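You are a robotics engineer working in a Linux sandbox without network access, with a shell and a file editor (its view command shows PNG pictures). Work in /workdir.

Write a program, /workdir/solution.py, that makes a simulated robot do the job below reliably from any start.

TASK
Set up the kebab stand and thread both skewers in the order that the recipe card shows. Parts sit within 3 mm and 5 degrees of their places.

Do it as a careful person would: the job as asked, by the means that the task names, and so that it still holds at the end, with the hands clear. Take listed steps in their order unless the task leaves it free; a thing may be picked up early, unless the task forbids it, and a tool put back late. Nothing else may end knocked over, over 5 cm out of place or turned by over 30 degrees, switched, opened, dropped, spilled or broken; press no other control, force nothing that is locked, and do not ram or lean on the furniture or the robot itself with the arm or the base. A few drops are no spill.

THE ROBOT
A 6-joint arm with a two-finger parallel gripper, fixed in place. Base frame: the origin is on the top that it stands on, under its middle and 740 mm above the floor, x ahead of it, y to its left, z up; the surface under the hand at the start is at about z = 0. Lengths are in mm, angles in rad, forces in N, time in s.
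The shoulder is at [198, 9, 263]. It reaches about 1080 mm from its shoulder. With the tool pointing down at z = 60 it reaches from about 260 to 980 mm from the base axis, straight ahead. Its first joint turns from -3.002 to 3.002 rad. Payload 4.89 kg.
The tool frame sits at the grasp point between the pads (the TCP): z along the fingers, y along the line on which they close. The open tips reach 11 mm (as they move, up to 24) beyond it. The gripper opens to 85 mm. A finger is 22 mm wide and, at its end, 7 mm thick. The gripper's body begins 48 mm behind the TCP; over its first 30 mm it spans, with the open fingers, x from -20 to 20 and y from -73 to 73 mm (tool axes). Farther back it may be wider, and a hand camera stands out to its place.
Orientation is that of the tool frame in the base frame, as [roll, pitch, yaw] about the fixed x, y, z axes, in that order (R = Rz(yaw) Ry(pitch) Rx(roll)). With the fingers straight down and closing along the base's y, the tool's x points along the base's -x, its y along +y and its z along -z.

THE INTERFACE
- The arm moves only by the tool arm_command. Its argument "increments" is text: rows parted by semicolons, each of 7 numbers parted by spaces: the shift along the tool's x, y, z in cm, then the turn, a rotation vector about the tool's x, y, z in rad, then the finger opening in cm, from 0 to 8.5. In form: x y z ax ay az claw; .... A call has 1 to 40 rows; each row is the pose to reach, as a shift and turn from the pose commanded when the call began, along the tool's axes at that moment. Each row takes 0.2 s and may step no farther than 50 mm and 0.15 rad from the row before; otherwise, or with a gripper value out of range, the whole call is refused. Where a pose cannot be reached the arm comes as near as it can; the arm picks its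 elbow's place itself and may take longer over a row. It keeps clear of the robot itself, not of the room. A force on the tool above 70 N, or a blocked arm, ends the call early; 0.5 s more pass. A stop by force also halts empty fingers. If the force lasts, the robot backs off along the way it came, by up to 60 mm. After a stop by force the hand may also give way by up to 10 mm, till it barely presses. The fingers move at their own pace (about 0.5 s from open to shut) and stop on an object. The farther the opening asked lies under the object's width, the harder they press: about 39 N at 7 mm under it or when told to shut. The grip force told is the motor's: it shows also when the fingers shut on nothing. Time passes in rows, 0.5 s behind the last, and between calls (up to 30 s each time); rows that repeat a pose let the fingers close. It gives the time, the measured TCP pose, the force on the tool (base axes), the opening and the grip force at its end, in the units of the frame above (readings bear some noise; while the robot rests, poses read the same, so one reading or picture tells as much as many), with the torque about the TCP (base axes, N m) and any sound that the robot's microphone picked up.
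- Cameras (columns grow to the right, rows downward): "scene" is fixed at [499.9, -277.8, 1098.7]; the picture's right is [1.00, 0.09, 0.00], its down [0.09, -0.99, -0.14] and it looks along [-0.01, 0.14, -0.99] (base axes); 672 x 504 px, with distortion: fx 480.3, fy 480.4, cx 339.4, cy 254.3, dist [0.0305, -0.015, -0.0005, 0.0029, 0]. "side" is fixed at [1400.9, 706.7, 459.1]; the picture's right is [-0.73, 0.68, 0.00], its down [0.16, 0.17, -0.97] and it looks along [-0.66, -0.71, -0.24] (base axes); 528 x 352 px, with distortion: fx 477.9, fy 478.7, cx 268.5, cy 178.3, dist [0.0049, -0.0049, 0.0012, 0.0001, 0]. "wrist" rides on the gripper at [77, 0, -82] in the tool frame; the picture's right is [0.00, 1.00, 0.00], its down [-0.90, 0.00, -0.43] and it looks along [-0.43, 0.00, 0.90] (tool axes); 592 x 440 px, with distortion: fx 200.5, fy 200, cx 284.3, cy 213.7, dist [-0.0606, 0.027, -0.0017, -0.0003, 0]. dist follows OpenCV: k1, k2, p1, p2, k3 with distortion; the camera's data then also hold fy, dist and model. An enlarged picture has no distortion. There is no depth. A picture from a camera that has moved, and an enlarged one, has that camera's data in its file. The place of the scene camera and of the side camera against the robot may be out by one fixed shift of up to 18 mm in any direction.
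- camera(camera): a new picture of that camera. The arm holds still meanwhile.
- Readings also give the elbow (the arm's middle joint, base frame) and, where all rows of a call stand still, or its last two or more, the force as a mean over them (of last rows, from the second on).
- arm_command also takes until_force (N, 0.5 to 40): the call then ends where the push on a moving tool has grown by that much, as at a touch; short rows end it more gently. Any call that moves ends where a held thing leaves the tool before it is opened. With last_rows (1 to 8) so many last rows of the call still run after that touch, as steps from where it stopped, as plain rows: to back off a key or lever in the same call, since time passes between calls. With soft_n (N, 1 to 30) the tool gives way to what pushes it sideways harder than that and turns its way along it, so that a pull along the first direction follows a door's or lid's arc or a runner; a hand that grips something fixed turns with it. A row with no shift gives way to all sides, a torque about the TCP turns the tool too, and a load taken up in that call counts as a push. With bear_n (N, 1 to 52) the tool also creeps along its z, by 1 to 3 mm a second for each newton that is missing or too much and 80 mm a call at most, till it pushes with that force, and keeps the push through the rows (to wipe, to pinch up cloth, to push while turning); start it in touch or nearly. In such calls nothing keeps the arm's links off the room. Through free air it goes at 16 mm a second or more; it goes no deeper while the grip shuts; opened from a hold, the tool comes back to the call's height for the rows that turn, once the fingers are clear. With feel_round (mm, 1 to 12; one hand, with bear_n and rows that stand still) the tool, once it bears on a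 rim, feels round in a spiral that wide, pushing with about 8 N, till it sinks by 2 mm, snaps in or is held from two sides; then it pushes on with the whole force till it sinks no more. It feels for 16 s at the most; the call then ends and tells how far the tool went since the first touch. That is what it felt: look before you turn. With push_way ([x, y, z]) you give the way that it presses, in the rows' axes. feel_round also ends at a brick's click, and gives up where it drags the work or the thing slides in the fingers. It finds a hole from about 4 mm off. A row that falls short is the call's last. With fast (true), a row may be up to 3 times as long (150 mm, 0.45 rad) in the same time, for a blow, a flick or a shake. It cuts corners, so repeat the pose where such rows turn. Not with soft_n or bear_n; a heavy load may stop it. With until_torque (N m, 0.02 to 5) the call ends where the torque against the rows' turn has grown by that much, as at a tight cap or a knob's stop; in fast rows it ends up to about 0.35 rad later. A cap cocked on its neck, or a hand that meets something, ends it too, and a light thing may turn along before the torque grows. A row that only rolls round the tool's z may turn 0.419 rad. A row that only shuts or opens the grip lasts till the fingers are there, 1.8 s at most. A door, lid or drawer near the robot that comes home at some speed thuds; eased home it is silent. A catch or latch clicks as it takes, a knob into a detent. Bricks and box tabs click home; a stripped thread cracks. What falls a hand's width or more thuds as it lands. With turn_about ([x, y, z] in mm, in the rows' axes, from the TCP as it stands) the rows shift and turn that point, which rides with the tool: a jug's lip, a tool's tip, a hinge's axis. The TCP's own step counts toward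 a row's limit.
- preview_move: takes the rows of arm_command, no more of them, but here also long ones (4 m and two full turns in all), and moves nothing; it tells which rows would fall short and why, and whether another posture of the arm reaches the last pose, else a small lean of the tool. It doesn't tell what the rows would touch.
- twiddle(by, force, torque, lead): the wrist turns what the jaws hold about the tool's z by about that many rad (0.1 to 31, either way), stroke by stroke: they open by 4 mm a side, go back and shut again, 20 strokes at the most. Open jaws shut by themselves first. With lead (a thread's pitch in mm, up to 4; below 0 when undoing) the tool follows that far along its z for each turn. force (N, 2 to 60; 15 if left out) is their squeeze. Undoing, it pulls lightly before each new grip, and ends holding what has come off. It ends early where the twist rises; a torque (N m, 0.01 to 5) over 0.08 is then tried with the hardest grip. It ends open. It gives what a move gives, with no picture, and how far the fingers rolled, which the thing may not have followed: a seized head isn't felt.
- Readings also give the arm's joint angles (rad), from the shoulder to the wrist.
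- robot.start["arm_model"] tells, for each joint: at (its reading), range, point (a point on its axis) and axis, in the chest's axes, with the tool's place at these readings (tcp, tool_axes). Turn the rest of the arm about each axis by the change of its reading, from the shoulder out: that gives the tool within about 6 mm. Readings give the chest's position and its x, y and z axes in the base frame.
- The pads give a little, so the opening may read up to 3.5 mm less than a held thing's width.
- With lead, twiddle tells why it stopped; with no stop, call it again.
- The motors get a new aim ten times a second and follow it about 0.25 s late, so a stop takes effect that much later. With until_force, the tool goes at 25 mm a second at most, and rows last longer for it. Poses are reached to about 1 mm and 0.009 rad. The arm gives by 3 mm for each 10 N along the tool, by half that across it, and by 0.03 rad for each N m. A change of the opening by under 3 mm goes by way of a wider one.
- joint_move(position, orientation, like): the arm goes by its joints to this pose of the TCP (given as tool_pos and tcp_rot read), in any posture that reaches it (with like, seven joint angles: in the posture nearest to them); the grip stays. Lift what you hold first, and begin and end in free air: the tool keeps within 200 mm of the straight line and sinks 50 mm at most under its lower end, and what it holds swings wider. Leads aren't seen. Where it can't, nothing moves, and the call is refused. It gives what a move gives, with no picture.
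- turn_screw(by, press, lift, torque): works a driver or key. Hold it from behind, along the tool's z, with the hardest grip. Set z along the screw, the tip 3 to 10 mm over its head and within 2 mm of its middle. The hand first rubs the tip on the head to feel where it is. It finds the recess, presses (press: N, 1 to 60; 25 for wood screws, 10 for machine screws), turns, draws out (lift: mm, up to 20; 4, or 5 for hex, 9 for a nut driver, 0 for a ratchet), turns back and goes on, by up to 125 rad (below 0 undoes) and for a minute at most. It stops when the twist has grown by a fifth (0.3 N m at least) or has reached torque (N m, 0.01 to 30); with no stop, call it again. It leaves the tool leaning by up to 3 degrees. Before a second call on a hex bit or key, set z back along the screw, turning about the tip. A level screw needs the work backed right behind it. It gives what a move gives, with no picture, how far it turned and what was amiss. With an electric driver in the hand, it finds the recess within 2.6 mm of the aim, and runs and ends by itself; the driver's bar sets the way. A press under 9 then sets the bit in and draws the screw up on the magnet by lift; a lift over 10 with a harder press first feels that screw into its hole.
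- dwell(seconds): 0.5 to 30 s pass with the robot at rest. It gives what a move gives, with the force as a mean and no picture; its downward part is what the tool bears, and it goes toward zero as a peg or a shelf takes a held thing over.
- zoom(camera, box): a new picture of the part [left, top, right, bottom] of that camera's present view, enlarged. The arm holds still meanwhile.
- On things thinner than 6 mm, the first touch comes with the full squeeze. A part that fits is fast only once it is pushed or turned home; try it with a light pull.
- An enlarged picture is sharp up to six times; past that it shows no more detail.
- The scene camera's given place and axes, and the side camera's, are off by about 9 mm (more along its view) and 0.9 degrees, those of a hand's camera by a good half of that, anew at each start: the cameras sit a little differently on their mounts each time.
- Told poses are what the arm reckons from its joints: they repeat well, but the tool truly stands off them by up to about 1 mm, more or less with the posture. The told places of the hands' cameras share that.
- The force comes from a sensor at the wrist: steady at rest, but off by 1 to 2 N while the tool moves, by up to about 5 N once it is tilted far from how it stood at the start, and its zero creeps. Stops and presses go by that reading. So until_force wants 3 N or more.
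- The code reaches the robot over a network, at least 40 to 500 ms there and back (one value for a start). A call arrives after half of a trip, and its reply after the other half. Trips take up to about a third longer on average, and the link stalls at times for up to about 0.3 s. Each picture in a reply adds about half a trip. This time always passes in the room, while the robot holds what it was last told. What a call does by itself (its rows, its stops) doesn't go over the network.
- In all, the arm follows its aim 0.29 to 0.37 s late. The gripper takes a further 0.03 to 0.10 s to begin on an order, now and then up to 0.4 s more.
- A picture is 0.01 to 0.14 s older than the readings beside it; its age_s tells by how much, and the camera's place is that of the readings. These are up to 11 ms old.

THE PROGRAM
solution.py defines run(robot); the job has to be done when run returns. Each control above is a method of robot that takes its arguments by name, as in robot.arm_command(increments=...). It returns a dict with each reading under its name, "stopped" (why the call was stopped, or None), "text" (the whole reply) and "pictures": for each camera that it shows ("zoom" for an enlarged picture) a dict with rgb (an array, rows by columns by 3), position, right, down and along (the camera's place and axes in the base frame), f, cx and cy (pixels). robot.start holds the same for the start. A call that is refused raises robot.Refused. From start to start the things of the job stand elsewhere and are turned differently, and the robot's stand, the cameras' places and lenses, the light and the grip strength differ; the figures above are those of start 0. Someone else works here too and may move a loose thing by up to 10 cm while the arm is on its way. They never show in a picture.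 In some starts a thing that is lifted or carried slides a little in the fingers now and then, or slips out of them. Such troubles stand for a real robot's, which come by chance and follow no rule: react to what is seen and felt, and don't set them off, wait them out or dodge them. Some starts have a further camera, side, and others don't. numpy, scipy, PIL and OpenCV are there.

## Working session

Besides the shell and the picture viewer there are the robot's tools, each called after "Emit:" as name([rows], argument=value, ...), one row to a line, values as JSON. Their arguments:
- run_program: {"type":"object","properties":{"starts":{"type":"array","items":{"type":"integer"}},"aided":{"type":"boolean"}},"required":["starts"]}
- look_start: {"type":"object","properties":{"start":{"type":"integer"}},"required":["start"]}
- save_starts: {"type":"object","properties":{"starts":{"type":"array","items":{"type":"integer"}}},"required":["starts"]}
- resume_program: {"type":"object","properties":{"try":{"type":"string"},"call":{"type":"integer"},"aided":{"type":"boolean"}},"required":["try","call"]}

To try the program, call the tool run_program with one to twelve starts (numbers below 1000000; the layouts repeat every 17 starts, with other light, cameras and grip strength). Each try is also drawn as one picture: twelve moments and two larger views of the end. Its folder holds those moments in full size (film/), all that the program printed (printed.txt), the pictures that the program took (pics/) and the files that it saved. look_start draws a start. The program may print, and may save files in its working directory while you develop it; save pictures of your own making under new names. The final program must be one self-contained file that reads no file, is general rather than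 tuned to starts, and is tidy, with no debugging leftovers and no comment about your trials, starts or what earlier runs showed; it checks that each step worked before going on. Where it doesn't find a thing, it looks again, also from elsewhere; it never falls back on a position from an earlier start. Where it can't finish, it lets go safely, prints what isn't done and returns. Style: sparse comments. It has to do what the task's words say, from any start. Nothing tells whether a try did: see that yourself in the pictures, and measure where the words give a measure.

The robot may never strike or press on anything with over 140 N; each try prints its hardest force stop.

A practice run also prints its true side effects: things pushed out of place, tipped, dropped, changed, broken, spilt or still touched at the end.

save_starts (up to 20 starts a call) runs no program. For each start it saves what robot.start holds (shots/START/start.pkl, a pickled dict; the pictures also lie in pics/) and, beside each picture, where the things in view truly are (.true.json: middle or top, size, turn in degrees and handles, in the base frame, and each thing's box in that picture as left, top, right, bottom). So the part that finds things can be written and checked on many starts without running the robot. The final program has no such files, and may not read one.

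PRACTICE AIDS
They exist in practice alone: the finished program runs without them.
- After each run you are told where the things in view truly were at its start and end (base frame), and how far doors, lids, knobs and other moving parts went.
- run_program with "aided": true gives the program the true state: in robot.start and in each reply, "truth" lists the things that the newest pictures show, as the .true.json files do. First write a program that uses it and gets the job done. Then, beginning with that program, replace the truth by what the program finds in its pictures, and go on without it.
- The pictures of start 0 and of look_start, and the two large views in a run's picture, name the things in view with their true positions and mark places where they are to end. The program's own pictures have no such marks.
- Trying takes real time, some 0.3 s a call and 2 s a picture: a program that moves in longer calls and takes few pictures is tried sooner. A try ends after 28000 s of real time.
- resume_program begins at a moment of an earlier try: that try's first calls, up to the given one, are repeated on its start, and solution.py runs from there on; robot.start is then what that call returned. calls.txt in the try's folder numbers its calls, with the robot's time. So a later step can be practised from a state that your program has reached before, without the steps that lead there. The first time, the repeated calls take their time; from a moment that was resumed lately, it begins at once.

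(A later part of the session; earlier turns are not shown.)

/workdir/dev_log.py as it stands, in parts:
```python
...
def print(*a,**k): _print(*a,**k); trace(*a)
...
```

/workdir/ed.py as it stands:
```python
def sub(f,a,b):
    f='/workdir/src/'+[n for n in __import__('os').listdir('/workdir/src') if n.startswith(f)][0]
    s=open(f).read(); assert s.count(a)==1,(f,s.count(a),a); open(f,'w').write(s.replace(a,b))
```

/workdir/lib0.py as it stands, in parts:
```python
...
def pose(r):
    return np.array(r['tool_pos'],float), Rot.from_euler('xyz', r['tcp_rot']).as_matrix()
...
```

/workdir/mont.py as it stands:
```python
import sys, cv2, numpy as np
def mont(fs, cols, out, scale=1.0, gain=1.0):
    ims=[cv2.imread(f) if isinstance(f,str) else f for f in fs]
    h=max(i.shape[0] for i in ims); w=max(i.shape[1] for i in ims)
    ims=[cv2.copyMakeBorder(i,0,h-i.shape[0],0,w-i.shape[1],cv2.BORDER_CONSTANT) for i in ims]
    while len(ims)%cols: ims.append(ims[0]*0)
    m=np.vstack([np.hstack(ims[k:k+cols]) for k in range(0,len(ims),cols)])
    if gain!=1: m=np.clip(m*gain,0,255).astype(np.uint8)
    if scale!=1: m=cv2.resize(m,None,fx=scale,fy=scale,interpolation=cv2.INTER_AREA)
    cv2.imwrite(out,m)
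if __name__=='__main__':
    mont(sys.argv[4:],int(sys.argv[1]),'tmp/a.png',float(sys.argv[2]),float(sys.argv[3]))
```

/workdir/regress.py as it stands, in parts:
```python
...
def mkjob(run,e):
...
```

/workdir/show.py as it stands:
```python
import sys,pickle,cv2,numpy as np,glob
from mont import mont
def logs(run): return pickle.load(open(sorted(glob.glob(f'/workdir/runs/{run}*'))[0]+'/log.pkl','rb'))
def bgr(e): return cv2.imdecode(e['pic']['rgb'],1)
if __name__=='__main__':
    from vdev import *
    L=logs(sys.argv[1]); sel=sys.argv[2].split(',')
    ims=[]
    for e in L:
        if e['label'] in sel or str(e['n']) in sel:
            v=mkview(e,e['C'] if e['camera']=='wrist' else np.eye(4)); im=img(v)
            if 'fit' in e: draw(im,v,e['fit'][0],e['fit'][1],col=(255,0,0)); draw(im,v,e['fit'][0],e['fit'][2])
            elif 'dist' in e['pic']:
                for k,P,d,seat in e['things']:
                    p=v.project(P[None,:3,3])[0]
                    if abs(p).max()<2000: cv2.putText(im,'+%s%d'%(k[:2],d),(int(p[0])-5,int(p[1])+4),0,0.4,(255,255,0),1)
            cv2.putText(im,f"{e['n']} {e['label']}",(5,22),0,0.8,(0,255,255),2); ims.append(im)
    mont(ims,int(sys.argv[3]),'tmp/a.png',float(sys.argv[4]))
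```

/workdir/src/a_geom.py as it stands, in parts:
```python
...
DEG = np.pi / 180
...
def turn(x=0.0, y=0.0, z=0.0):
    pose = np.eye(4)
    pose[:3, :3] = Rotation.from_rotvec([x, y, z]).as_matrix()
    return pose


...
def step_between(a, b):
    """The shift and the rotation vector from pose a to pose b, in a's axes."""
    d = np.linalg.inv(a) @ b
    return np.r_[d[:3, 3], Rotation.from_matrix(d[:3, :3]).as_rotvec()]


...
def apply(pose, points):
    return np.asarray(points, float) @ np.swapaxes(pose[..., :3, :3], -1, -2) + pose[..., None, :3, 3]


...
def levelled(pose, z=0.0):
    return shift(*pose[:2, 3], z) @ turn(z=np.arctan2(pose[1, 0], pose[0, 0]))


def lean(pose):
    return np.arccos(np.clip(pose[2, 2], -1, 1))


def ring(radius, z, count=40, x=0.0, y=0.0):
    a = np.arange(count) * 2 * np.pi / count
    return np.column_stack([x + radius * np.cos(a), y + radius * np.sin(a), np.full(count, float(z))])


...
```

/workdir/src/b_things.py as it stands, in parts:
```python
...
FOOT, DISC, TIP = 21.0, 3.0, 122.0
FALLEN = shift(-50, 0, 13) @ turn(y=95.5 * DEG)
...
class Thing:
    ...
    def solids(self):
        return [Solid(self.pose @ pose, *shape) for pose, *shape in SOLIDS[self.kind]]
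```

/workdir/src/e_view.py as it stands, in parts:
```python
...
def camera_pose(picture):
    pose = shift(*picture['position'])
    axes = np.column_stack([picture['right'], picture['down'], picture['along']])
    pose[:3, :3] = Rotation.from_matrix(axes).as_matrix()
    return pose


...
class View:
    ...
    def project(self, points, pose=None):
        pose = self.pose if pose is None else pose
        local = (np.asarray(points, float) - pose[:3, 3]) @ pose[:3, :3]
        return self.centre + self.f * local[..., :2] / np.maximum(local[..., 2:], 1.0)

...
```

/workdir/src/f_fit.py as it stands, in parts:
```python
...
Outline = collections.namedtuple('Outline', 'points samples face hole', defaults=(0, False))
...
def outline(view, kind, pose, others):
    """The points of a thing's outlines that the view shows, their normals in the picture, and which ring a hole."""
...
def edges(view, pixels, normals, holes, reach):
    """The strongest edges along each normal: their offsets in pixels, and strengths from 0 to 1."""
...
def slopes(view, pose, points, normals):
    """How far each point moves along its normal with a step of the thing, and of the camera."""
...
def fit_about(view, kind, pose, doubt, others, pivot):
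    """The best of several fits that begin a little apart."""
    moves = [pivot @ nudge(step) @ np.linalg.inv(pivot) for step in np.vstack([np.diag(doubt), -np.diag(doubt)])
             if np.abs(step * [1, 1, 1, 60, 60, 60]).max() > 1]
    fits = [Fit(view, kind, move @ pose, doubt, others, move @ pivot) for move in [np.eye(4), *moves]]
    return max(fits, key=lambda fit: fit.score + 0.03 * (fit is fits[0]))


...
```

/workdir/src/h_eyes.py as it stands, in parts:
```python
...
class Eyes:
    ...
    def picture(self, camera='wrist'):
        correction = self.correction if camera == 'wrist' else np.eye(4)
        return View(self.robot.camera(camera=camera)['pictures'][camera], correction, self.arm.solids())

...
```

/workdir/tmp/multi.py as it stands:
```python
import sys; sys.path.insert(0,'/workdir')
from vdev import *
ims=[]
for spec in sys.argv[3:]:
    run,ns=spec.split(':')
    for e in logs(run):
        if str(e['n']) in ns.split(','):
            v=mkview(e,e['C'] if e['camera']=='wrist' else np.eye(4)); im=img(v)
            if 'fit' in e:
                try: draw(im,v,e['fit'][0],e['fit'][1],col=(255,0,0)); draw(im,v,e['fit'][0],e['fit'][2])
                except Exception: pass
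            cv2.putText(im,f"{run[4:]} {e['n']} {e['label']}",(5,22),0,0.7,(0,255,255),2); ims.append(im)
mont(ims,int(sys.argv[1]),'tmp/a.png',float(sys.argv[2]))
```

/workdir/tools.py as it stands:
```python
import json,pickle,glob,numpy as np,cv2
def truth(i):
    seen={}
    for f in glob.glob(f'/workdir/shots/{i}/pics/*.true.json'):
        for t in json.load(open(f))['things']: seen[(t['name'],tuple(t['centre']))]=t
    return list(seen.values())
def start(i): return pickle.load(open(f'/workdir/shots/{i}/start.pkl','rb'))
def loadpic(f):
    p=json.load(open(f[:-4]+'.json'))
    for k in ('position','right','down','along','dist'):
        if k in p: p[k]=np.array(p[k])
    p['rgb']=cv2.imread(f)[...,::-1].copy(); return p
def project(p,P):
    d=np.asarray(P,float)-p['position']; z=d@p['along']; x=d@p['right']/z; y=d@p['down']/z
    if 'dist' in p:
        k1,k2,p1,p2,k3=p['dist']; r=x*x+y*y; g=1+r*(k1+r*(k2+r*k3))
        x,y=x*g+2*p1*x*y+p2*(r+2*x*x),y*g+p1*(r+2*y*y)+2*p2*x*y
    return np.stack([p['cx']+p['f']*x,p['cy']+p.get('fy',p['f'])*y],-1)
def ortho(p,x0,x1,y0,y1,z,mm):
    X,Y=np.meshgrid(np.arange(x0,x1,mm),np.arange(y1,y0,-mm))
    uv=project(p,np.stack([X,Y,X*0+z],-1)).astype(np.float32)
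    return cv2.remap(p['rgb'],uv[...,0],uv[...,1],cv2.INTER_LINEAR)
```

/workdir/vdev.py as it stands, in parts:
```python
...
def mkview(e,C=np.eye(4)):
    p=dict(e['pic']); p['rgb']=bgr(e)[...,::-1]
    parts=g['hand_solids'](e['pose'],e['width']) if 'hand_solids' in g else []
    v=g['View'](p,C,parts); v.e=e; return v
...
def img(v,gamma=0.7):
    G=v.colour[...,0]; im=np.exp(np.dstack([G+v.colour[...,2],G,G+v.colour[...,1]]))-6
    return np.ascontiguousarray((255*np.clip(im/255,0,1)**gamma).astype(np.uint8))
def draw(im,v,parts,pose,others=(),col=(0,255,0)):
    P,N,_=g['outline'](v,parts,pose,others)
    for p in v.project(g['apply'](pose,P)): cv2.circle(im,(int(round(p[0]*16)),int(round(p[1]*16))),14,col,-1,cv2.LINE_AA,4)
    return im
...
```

Emit:
run_program(starts=[1,3,8,15], aided=true)

```text
start 1: the program ran to its end; ended at 460 s after 118 calls; force stops 0; side effects: none; picture: runs/022_start1/film.png
truly, at the start (base frame, mm): iron kebab stand middle [338.0, -308.0, 18.0], turned -91.0 degrees; drip trough middle [218.0, -257.0, 9.0], turned -106.0 degrees; steel skewer middle [98.0, -374.0, 77.0], turned -168.0 degrees; baby potato middle [727.0, -106.0, 14.0], turned 36.0 degrees; shallot chunk middle [762.0, -412.0, 12.0], turned 123.0 degrees; zucchini round middle [687.0, -417.0, 20.0], turned -16.0 degrees; cherry tomato middle [438.0, -397.0, 14.0], turned 170.0 degrees; steel skewer middle [115.0, -452.0, 77.0], turned -168.0 degrees; baby potato middle [611.0, -411.0, 24.0], turned 16.0 degrees; shallot chunk middle [637.0, -266.0, 22.0], turned 125.0 degrees; zucchini round middle [460.0, -169.0, 10.0], turned 6.0 degrees; cherry tomato middle [539.0, -236.0, 24.0], turned 88.0 degrees; kebab recipe card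 middle [414.0, -577.0, 133.0], turned -180.0 degrees; skewer holder middle [107.0, -413.0, 13.0], turned -168.0 degrees
truly, at the end (base frame, mm): iron kebab stand middle [338.0, -308.0, 18.0], turned -91.0 degrees; drip trough middle [338.0, -308.0, 21.0], turned -91.0 degrees; steel skewer middle [338.0, -358.0, 87.0], turned 142.0 degrees; baby potato middle [727.0, -106.0, 14.0], turned 36.0 degrees; shallot chunk middle [762.0, -412.0, 12.0], turned 123.0 degrees; zucchini round middle [687.0, -417.0, 20.0], turned -16.0 degrees; cherry tomato middle [438.0, -397.0, 14.0], turned 170.0 degrees; steel skewer middle [365.0, -366.0, 31.0], turned -73.0 degrees; baby potato middle [611.0, -411.0, 24.0], turned 16.0 degrees; shallot chunk middle [637.0, -266.0, 22.0], turned 125.0 degrees; zucchini round middle [460.0, -169.0, 10.0], turned 6.0 degrees; cherry tomato middle [539.0, -236.0, 24.0], turned 88.0 degrees; kebab recipe card middle [414.0, -577.0, 133.0], turned -180.0 degrees; skewer holder middle [106.0, -413.0, 13.0], turned -168.0 degrees
   dev drop skewer row 7 of 10 at [ 299.3 -382.6  209.9]
skewer: it slipped from the fingers
 #65 sits skewer FAIL 0.42/96 moved [-1.8 -3.3 -1.1] lean 0 err [ 30.6  -4.  -54.1] tilt 91 
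 #68 inspect skewer FAIL 0.44/96 moved [ 9.8 -6.9  0.3] lean 96 err [-41.8  56.1  43.1] tilt 0 
 #69 inspect skewer ok 0.60/65 moved [-18.1  16.2  -0.4] lean 96 err [-9.9 -1.9 22.6] tilt 91 
 #90 inspect skewer ok 0.84/44 moved [-8.8 -2.7 -0. ] lean 96 err [ 4.   2.4 22.4] tilt 91 
skewer: no room to take it
 #93 inspect skewer ok 0.86/45 moved [ 1.2  0.9 -0. ] lean 96 err [ 2.7  1.6 22.5] tilt 91 
skewer: no room to take it
 #96 inspect skewer ok 0.87/45 moved [ 0.1 -0.3 -0. ] lean 96 err [ 2.6  1.9 22.4] tilt 91 
skewer: no room to take it
 #99 inspect skewer ok 0.85/45 moved [-0.2 -0.  -0. ] lean 96 err [ 2.8  2.  22.5] tilt 91 
skewer: no room to take it
 #102 inspect skewer ok 0.85/45 moved [-0.  -0.1 -0. ] lean 96 err [ 2.9  1.9 22.5] tilt 91 
skewer: no room to take it
 #105 inspect skewer ok 0.85/45 moved [ 0.1 -0.  -0. ] lean 96 err [ 2.7  2.1 22.5] tilt 91 
skewer: no room to take it
 #108 inspect skewer ok 0.86/45 moved [ 0.   0.1 -0. ] lean 96 err [ 2.7  1.9 22.5] tilt 91 
skewer: no room to take it
 #111 inspect skewer ok 0.87/45 moved [ 0. -0. -0.] lean 96 err [ 2.7  2.  22.6] tilt 91 
skewer: no room to take it
 #114 inspect skewer ok 0.87/45 moved [-0.1  0.1 -0. ] lean 96 err [ 2.7  2.  22.6] tilt 91 
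skewer: no room to take it
 #117 inspect skewer ok 0.87/45 moved [ 0.   0.1 -0. ] lean 96 err [ 2.6  1.9 22.5] tilt 91 
skewer: no room to take it
gave up on the skewer
Not done: skewer, potato, potato, shallot, shallot, zucchini, zucchini, tomato, tomato
real 689 calls 118

start 3: the program ran to its end; ended at 463 s after 137 calls; force stops 0; side effects: none; picture: runs/022_start3/film.png
truly, at the start (base frame, mm): iron kebab stand middle [345.0, -308.0, 18.0], turned -47.0 degrees; drip trough middle [321.0, -105.0, 9.0], turned -144.0 degrees; steel skewer middle [261.0, 47.0, 77.0], turned 164.0 degrees; baby potato middle [532.0, -288.0, 14.0], turned -8.0 degrees; shallot chunk middle [400.0, -171.0, 12.0], turned 148.0 degrees; zucchini round middle [797.0, -346.0, 10.0], turned 149.0 degrees; cherry tomato middle [597.0, -540.0, 24.0], turned 66.0 degrees; steel skewer middle [239.0, -30.0, 77.0], turned 164.0 degrees; baby potato middle [741.0, -305.0, 14.0], turned -160.0 degrees; shallot chunk middle [425.0, -432.0, 12.0], turned 23.0 degrees; zucchini round middle [479.0, -85.0, 10.0], turned -121.0 degrees; cherry tomato middle [553.0, -633.0, 14.0], turned -152.0 degrees; kebab recipe card middle [310.0, -559.0, 133.0], turned 135.0 degrees
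truly, at the end (base frame, mm): iron kebab stand middle [345.0, -308.0, 18.0], turned -47.0 degrees; drip trough middle [346.0, -308.0, 21.0], turned 134.0 degrees; steel skewer middle [379.0, -344.0, 87.0], turned -142.0 degrees; baby potato middle [532.0, -288.0, 14.0], turned -8.0 degrees; shallot chunk middle [400.0, -171.0, 12.0], turned 148.0 degrees; zucchini round middle [797.0, -346.0, 10.0], turned 149.0 degrees; cherry tomato middle [597.0, -540.0, 24.0], turned 66.0 degrees; steel skewer middle [237.0, -209.0, 8.0], turned 95.0 degrees; baby potato middle [741.0, -305.0, 14.0], turned -160.0 degrees; shallot chunk middle [425.0, -432.0, 12.0], turned 23.0 degrees; zucchini round middle [479.0, -85.0, 10.0], turned -121.0 degrees; cherry tomato middle [553.0, -633.0, 14.0], turned -152.0 degrees; kebab recipe card middle [310.0, -559.0, 133.0], turned 135.0 degrees; white prep board middle [587.0, -431.0, 5.0], turned 135.0 degrees
r [1.2 1.9 0.3] tilt 95 
 #71 inspect skewer FAIL 0.46/96 moved [-22.2 -15.   -0.1] lean 96 err [1.  1.7 0.3] tilt 95 
 #72 inspect skewer FAIL 0.46/96 moved [12.6 11.4 -0.4] lean 96 err [1.  1.6 0.4] tilt 95 
 #73 inspect skewer FAIL 0.19/96 moved [-21.8   5.4  -0.1] lean 96 err [ 86.5 110.1  69. ] tilt 0 
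 #76 inspect skewer FAIL 0.57/79 moved [ 5.5  7.6 -0.5] lean 95 err [-46.9 107.6  -0.1] tilt 95 
 #77 inspect skewer FAIL 0.48/88 moved [16.5 -6.5 -0.6] lean 95 err [-101.9  164.6   -0.4] tilt 95 
 #80 inspect skewer FAIL 0.35/96 moved [ -7.9 -21.8  -0.5] lean 95 err [46.  64.  68.6] tilt 0 
 #81 inspect skewer FAIL 0.31/96 moved [ 7.4 -5.2  0.1] lean 96 err [34.5 22.7 69. ] tilt 0 
 #82 inspect skewer FAIL 0.34/96 moved [ 3.7 -1.6  0.4] lean 96 err [45.7 63.3 68.9] tilt 0 
 #83 inspect skewer ok 0.64/63 moved [-28.   -9.9   0.6] lean 96 err [-0.3 -1.3 -0.6] tilt 95 
 #104 inspect skewer ok 0.48/96 moved [-0.8 -2.8  0.1] lean 96 err [ 0.4  1.7 -0.6] tilt 95 
skewer: no room to take it
 #107 inspect skewer ok 0.50/96 moved [-0.  -0.   0.1] lean 96 err [ 0.4  1.7 -0.7] tilt 95 
skewer: no room to take it
 #110 inspect skewer ok 0.49/96 moved [ 1.4 -2.2  0.2] lean 96 err [ 0.4  1.7 -0.8] tilt 95 
skewer: no room to take it
 #113 inspect skewer ok 0.48/96 moved [ 1.3 -2.1  0.1] lean 96 err [ 0.5  1.5 -0.8] tilt 95 
skewer: no room to take it
 #116 inspect skewer ok 0.47/96 moved [4.6 2.4 0. ] lean 96 err [ 0.6  1.7 -0.9] tilt 95 
skewer: no room to take it
 #119 inspect skewer ok 0.49/96 moved [ 0.  -0.   0.1] lean 96 err [ 0.5  1.8 -1. ] tilt 95 
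skewer: no room to take it
 #122 inspect skewer ok 0.49/96 moved [-0.7  1.2  0.1] lean 96 err [ 0.5  1.8 -1. ] tilt 95 
skewer: no room to take it
 #125 inspect skewer FAIL 0.44/96 moved [ 2.8  1.9 -0.2] lean 96 err [-2.3 -0.  -0.9] tilt 95 
skewer: it is not where it was
 #128 inspect skewer FAIL 0.55/96 moved [ 1.  -2.7 -0.1] lean 96 err [3.1 2.4 0. ] tilt 95 
 #129 inspect skewer FAIL 0.55/96 moved [-21.6 -19.8  -0.2] lean 96 err [3.3 2.2 0.2] tilt 95 
 #130 inspect skewer ok 0.72/33 moved [23.8 -0.5 -0.9] lean 95 err [ 65.5 -16.6  79.7] tilt 0 
 #133 inspect skewer ok 0.53/52 moved [ 5.4  0.9 -0. ] lean 95 err [ 59.3 -18.3  79.7] tilt 0 
skewer: no room to take it
 #136 inspect skewer ok 0.48/48 moved [ 1.6 -1.  -0. ] lean 95 err [ 57.6 -17.3  79.7] tilt 0 
skewer: no room to take it
gave up on the skewer
Not done: skewer, potato, potato, shallot, shallot, zucchini, zucchini, tomato, tomato
real 696 calls 137

start 8: the program ran to its end; ended at 515 s after 271 calls; force stops 0; side effects: none; picture: runs/022_start8/film.png
truly, at the start (base frame, mm): iron kebab stand middle [431.0, -278.0, 18.0], turned -2.0 degrees; drip trough middle [499.0, -22.0, 9.0], turned 127.0 degrees; steel skewer middle [206.0, -129.0, 77.0], turned -179.0 degrees; baby potato middle [744.0, -66.0, 24.0], turned -44.0 degrees; shallot chunk middle [839.0, -260.0, 12.0], turned 100.0 degrees; zucchini round middle [756.0, -386.0, 10.0], turned 170.0 degrees; cherry tomato middle [586.0, -257.0, 14.0], turned 176.0 degrees; steel skewer middle [207.0, -209.0, 77.0], turned -179.0 degrees; baby potato middle [832.0, -407.0, 14.0], turned -106.0 degrees; shallot chunk middle [676.0, -164.0, 22.0], turned 50.0 degrees; zucchini round middle [890.0, -102.0, 10.0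], turned 177.0 degrees; cherry tomato middle [385.0, -149.0, 14.0], turned 3.0 degrees; kebab recipe card middle [486.0, -458.0, 133.0], turned -179.0 degrees; skewer holder middle [207.0, -169.0, 13.0], turned -179.0 degrees
truly, at the end (base frame, mm): iron kebab stand middle [431.0, -278.0, 18.0], turned -2.0 degrees; drip trough middle [430.0, -278.0, 21.0], turned 179.0 degrees; steel skewer middle [481.0, -279.0, 87.0], turned 49.0 degrees; baby potato middle [480.0, -279.0, 53.0], turned -34.0 degrees; shallot chunk middle [380.0, -276.0, 79.0], turned 65.0 degrees; zucchini round middle [381.0, -276.0, 101.0], turned 96.0 degrees; cherry tomato middle [481.0, -279.0, 125.0], turned 174.0 degrees; steel skewer middle [380.0, -277.0, 87.0], turned -116.0 degrees; baby potato middle [381.0, -277.0, 53.0], turned 110.0 degrees; shallot chunk middle [480.0, -279.0, 79.0], turned 31.0 degrees; zucchini round middle [481.0, -279.0, 101.0], turned 104.0 degrees; cherry tomato middle [381.0, -277.0, 125.0], turned -19.0 degrees; kebab recipe card middle [486.0, -458.0, 133.0], turned -179.0 degrees; skewer holder middle [206.0, -171.0, 13.0], turned -179.0 degrees; white prep board middle [716.0, -171.0, 5.0], turned -180.0 degrees
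   dev drop skewer row 4 of 27 at [ 234.9 -226.5  211.5]
skewer: it slipped from the fingers
 #66 inspect skewer ok 0.72/96 moved [ 6.5  2.  -1.3] lean 95 err [-0.3  0.8  0.4] tilt 95 
 #87 inspect skewer ok 0.63/96 moved [-0.1  0.4 -0.2] lean 95 err [-0.1  0.4  0.6] tilt 95 
 #90 inspect skewer ok 0.62/96 moved [-0.2  0.3 -0. ] lean 95 err [0.  0.4 0.6] tilt 95 
 #94 inspect_load skewer ok 0.73/82 moved [ 0.4 -1.   0.7] lean 95 err [-0.1  0.6  2. ] tilt 95 grip 4.5 33.3N
   dev drop potato row 11 of 13 at [ 505.6 -273.3  192.2]
potato: it slipped from the fingers
 #131 sits potato FAIL 0.26/84 moved [-0.5  1.8  0.2] lean 1 err [ 68.5  35.1 -37.3] tilt 163 
 #141 inspect_load potato ok 0.73/67 moved [ 0.4 -0.9 -0.2] lean 16 err [-0.8  0.8 -0.2] tilt 163 grip 35.6 10.4N
real 700 calls 271

start 15: the program ran to its end; ended at 495 s after 166 calls; force stops 0; side effects: none; picture: runs/022_start15/film.png
truly, at the start (base frame, mm): iron kebab stand middle [288.0, 510.0, 18.0], turned -90.0 degrees; drip trough middle [362.0, 72.0, 9.0], turned 171.0 degrees; steel skewer middle [120.0, 205.0, 77.0], turned -99.0 degrees; baby potato middle [106.0, 428.0, 14.0], turned 175.0 degrees; shallot chunk middle [91.0, 818.0, 12.0], turned -48.0 degrees; zucchini round middle [379.0, 666.0, 20.0], turned 83.0 degrees; cherry tomato middle [291.0, 844.0, 14.0], turned -11.0 degrees; steel skewer middle [199.0, 193.0, 77.0], turned -99.0 degrees; baby potato middle [217.0, 830.0, 14.0], turned 18.0 degrees; shallot chunk middle [131.0, 584.0, 12.0], turned -32.0 degrees; zucchini round middle [382.0, 579.0, 10.0], turned -124.0 degrees; cherry tomato middle [400.0, 430.0, 14.0], turned -24.0 degrees
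truly, at the end (base frame, mm): iron kebab stand middle [288.0, 510.0, 18.0], turned -90.0 degrees; drip trough middle [288.0, 510.0, 21.0], turned -90.0 degrees; steel skewer middle [289.0, 460.0, 87.0], turned -36.0 degrees; baby potato middle [106.0, 428.0, 14.0], turned 175.0 degrees; shallot chunk middle [91.0, 818.0, 12.0], turned -48.0 degrees; zucchini round middle [379.0, 666.0, 20.0], turned 83.0 degrees; cherry tomato middle [291.0, 844.0, 14.0], turned -11.0 degrees; steel skewer middle [228.0, 470.0, 21.0], turned 72.0 degrees; baby potato middle [217.0, 830.0, 14.0], turned 18.0 degrees; shallot chunk middle [131.0, 584.0, 12.0], turned -32.0 degrees; zucchini round middle [382.0, 579.0, 10.0], turned -124.0 degrees; cherry tomato middle [400.0, 430.0, 14.0], turned -24.0 degrees; white prep board middle [290.0, 720.0, 5.0], turned -90.0 degrees; kebab recipe card middle [555.0, 522.0, 133.0], turned -89.0 degrees; skewer holder middle [158.0, 199.0, 13.0], turned -99.0 degrees
ilt 106 
 #115 inspect skewer FAIL 0.31/96 moved [ -6.3 -21.8  -0.1] lean 95 err [-138.6 -226.5   78.4] tilt 0 
 #116 inspect skewer ok 0.66/52 moved [-6.8  5.4 -0.2] lean 95 err [ 4.6  9.2 12.9] tilt 106 
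 #119 inspect skewer FAIL 0.42/64 moved [6.6 4.5 0. ] lean 95 err [ 3.8  3.4 12.9] tilt 106 
skewer: it is not where it was
 #122 inspect skewer FAIL 0.53/70 moved [ 5.  12.2 -0.8] lean 95 err [ 3.   1.8 11.7] tilt 106 
 #123 inspect skewer FAIL 0.42/96 moved [ 5.3 10.1 -1.3] lean 95 err [ 39.8 242.8 -12.1] tilt 106 
 #124 inspect skewer FAIL 0.41/96 moved [22.4  8.1 -1. ] lean 95 err [ 43.7 241.8 -12.6] tilt 106 
 #125 inspect skewer FAIL 0.56/66 moved [ 3.5 -8.7 -0.2] lean 95 err [ 3.   2.3 12.7] tilt 106 
 #128 inspect skewer ok 0.68/56 moved [-13.1  13.6   1.3] lean 97 err [13.9  1.2 12.8] tilt 106 
 #131 inspect skewer FAIL 0.43/65 moved [9.8 3.3 0.3] lean 97 err [ 1.   2.7 12.3] tilt 106 
skewer: it is not where it was
 #134 inspect skewer FAIL 0.54/67 moved [-4.1 20.  -0.5] lean 95 err [ 3.2  2.1 12.9] tilt 106 
 #135 inspect skewer FAIL 0.56/70 moved [ -1.1 -11.2   0.1] lean 95 err [ 3.2  2.1 12.7] tilt 106 
 #136 inspect skewer FAIL 0.44/96 moved [ 8.6 11.9 -0.8] lean 96 err [ 39.5 243.1 -11.9] tilt 106 
 #139 inspect skewer FAIL 0.35/96 moved [11.2 -3.9  0.1] lean 95 err [-400.1 -532.7   78.7] tilt 0 
 #143 inspect skewer FAIL 0.60/69 moved [ 6.  11.7 -0.6] lean 95 err [ 3.5  3.7 13.2] tilt 106 
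 #144 inspect skewer ok 0.61/70 moved [14.5 -7.6 -0.2] lean 95 err [ 3.5  3.7 13. ] tilt 106 
 #147 inspect skewer ok 0.52/60 moved [ 3.6  5.2 -0.1] lean 95 err [ 1.   0.3 13.1] tilt 106 
skewer: no room to take it
 #150 inspect skewer ok 0.52/60 moved [-0.3 -0.1 -0.1] lean 95 err [ 1.3  0.5 13.1] tilt 106 
skewer: no room to take it
 #153 inspect skewer ok 0.54/60 moved [-2.9  1.8 -0.1] lean 95 err [ 4.2 -1.3 13.2] tilt 106 
skewer: no room to take it
 #156 inspect skewer ok 0.52/60 moved [ 0.7 -0.5 -0.1] lean 95 err [ 3.5 -0.8 13.3] tilt 106 
skewer: no room to take it
 #159 inspect skewer ok 0.52/60 moved [-0.4  0.1 -0.1] lean 95 err [ 3.9 -0.9 13.4] tilt 106 
skewer: no room to take it
 #162 inspect skewer ok 0.51/59 moved [ 0.   0.2 -0.1] lean 95 err [ 3.9 -1.  13.4] tilt 106 
skewer: no room to take it
 #165 inspect skewer ok 0.53/60 moved [-0.1 -0.  -0.1] lean 95 err [ 3.9 -1.1 13.6] tilt 106 
skewer: no room to take it
gave up on the skewer
Not done: skewer, potato, potato, shallot, shallot, zucchini, zucchini, tomato, tomato
real 737 calls 166
```

```bash
cd /workdir
python - <<'E'
from vdev import *
L=[e for e in logs('021_start40') if e['camera']=='wrist']
M=[np.linalg.inv(e['pose'])@camera_pose(e['pic']) for e in L]
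print(np.std([step_between(M[0],m)*[1,1,1,57,57,57] for m in M],0), L[5]['pic']['right'],L[5]['pic']['f'],L[5]['pic']['cx'])
E
python tmp/multi.py 4 0.8 022_start1:93 022_start3:107 022_start15:150 022_start8:87
```

```text
[0.76 0.65 0.37 0.07 0.07 0.05] [ 0.64 -0.77  0.05] 200.5 284.3
```

View /workdir/tmp/a.png

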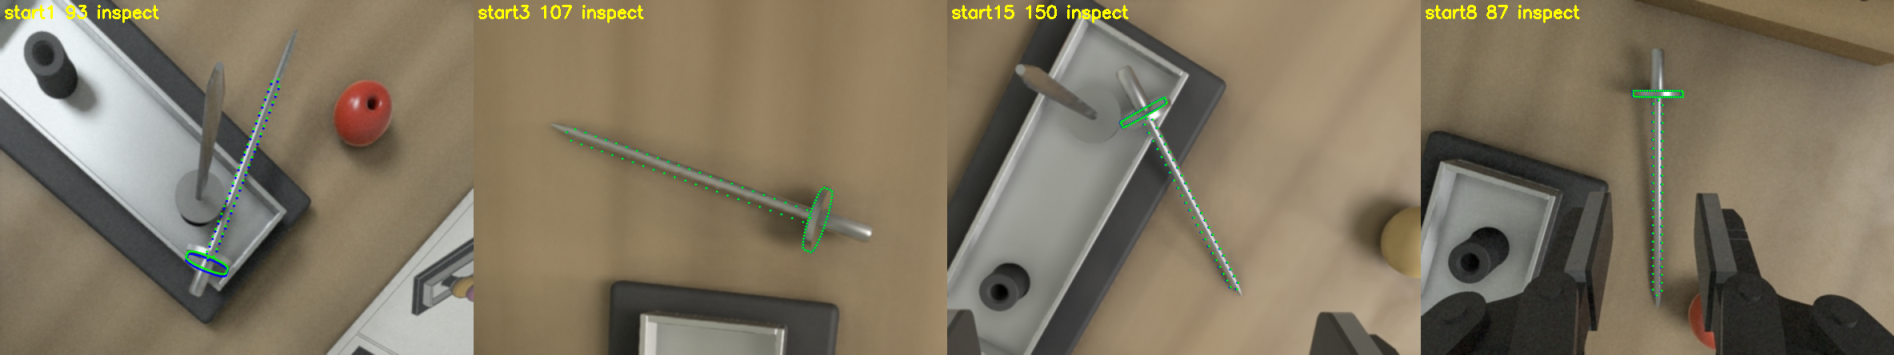

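```bash
cd /workdir; python - <<'E'
from ed import sub
sub('f',"""    'skewer': [Outline(np.vstack([ring(13, 0), ring(13, DISC)]), 48), Outline(np.vstack([ring(2.5, 5), ring(2.5, TIP - 8)]), 48)],
""","""    'skewer': [rod((13, 0), (13, DISC), 48), rod((2.5, 5), (2.5, TIP - 12), 48), rod((2.4, TIP - 12), (0.3, TIP), 12)],
    'fallen': [rod((13, 0), (13, DISC), 30), rod((2.5, 5), (2.5, TIP - 12), 48), rod((2.4, TIP - 12), (0.3, TIP), 16),
               rod((3.3, -FOOT), (3.3, 0), 30)],
""")
sub('f',"""def food_outline(""","""def rod(start, end, samples):
    return Outline(np.vstack([ring(*start), ring(*end)]), samples)


def food_outline(""")
sub('f','''    """Lays a thing's outlines on the edges of a picture.
''','''    """Lays a thing's outlines on the edges in a view, or in a list of views.
''')
sub('f',"""        self.view, self.pose, self.score, self.count = view, pose, 0.0, 0
""","""        views = view if isinstance(view, list) else [view]
        self.view, self.pose, self.score, self.count = views[0], pose, 0.0, 0
""")
sub('f',"0.2 * view.f / np.linalg.norm(pose[:3, 3] - view.pose[:3, 3]))","0.2 * self.view.f / np.linalg.norm(pose[:3, 3] - self.view.pose[:3, 3]))")
sub('f',"""            points, normals, holes = outline(view, kind, self.pose, others)
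            if len(points) < 16:
                self.score = 0.0
                return
            pixels = view.project(apply(self.pose, points))
            slope = slopes(view, pivot, apply(local, points), normals)[0] * doubt
            reach = min(2.5 * spread * np.linalg.norm(slope, axis=1).mean(), 70) + 4 * grain
            offsets, strengths = edges(view, pixels, normals, holes, reach)
""","""            points, normals, holes = zip(*[outline(view, kind, self.pose, others) for view in views])
            if min(map(len, points)) < 16:
                self.score = 0.0
                return
            pixels = [view.project(apply(self.pose, p)) for view, p in zip(views, points)]
            slope = np.vstack([slopes(view, pivot, apply(local, p), n)[0] for view, p, n in zip(views, points, normals)]) * doubt
            reach = min(2.5 * spread * np.linalg.norm(slope, axis=1).mean(), 70) + 4 * grain
            offsets, strengths = np.hstack([edges(*seen, reach) for seen in zip(views, pixels, normals, holes)])
            points, normals, pixels = map(np.vstack, (points, normals, pixels))
""")
E
cat > tmp/t23.py <<'E'
import sys; sys.path.insert(0,'/workdir')
from regress import *
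ims=[]
def err(e,P):
    t=[t for t in e['truth'] if 'steel' in t['name'] and t['tilt']>45][0]
    return np.array(t['centre'])-(P@[0,0,50.5,1])[:3], t['tilt'], round(lean(P)/DEG)
for run,ns in (('022_start1',(69,90)),('022_start3',(72,104)),('022_start3',(83,128)),('022_start15',(116,147)),('022_start15',(128,144)),('022_start8',(66,87))):
    E=[e for e in logs(run) if e['n'] in ns]; V=[mkview(e,e['C']) for e in E]; job=mkjob(run,E[0])
    others=[s for t in job.arm.things if t.seat is not None and t.kind=='skewer' for s in t.solids()]
    pivot=levelled(E[0]['fit'][1]@np.linalg.inv(FALLEN),(E[0]['fit'][1]@np.linalg.inv(FALLEN))[2,3]); t0=time.time()
    f1=max([fit_about(V[0],'fallen',pivot@turn(z=s)@FALLEN,(12,6,4,.002,.05,.06),others,pivot) for s in (0,np.pi)],key=lambda f:f.score)
    pv=f1.pose@np.linalg.inv(FALLEN)
    f=max([fit_about(V,'fallen',pv@turn(z=s)@FALLEN,(6,6,10,.002,.1,.05),others,pv) for s in (0,np.pi)],key=lambda f:f.score)
    print(run,ns,'base',np.linalg.norm(V[0].pose[:3,3]-V[1].pose[:3,3]).round(),'one %.2f'%f1.score,*err(E[0],f1.pose),'two %.2f'%f.score,*err(E[0],f.pose),'%.1fs'%(time.time()-t0))
    ims.append(draw(img(V[1]),V[1],'fallen',f.pose))
mont(ims,3,'tmp/a.png',0.9)
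E
python tmp/t23.py
```

```text
022_start1 (69, 90) base 200.0 one 0.42 [-9.69 12.49 29.73] 91 91 two 0.39 [-10.38  11.77  38.11] 91 91 0.9s
022_start3 (72, 104) base 202.0 one 0.50 [5.61 3.68 3.5 ] 95 83 two 0.49 [ 5.79  1.56 23.68] 95 86 0.8s
022_start3 (83, 128) base 473.0 one 0.56 [-0.25  0.11  1.09] 95 95 two 0.46 [-0.42 -0.9  -1.47] 95 96 0.7s
022_start15 (116, 147) base 365.0 one 0.51 [ 4.16 10.85 14.38] 106 99 two 0.57 [ 1.91  0.53 -0.13] 106 106 0.8s
022_start15 (128, 144) base 291.0 one 0.61 [12.84  2.98 13.95] 106 101 two 0.61 [1.76 0.99 0.05] 106 107 0.8s
022_start8 (66, 87) base 241.0 one 0.71 [-0.26  0.95  0.35] 95 96 two 0.66 [-0.02  0.81  2.59] 95 95 0.8s
```

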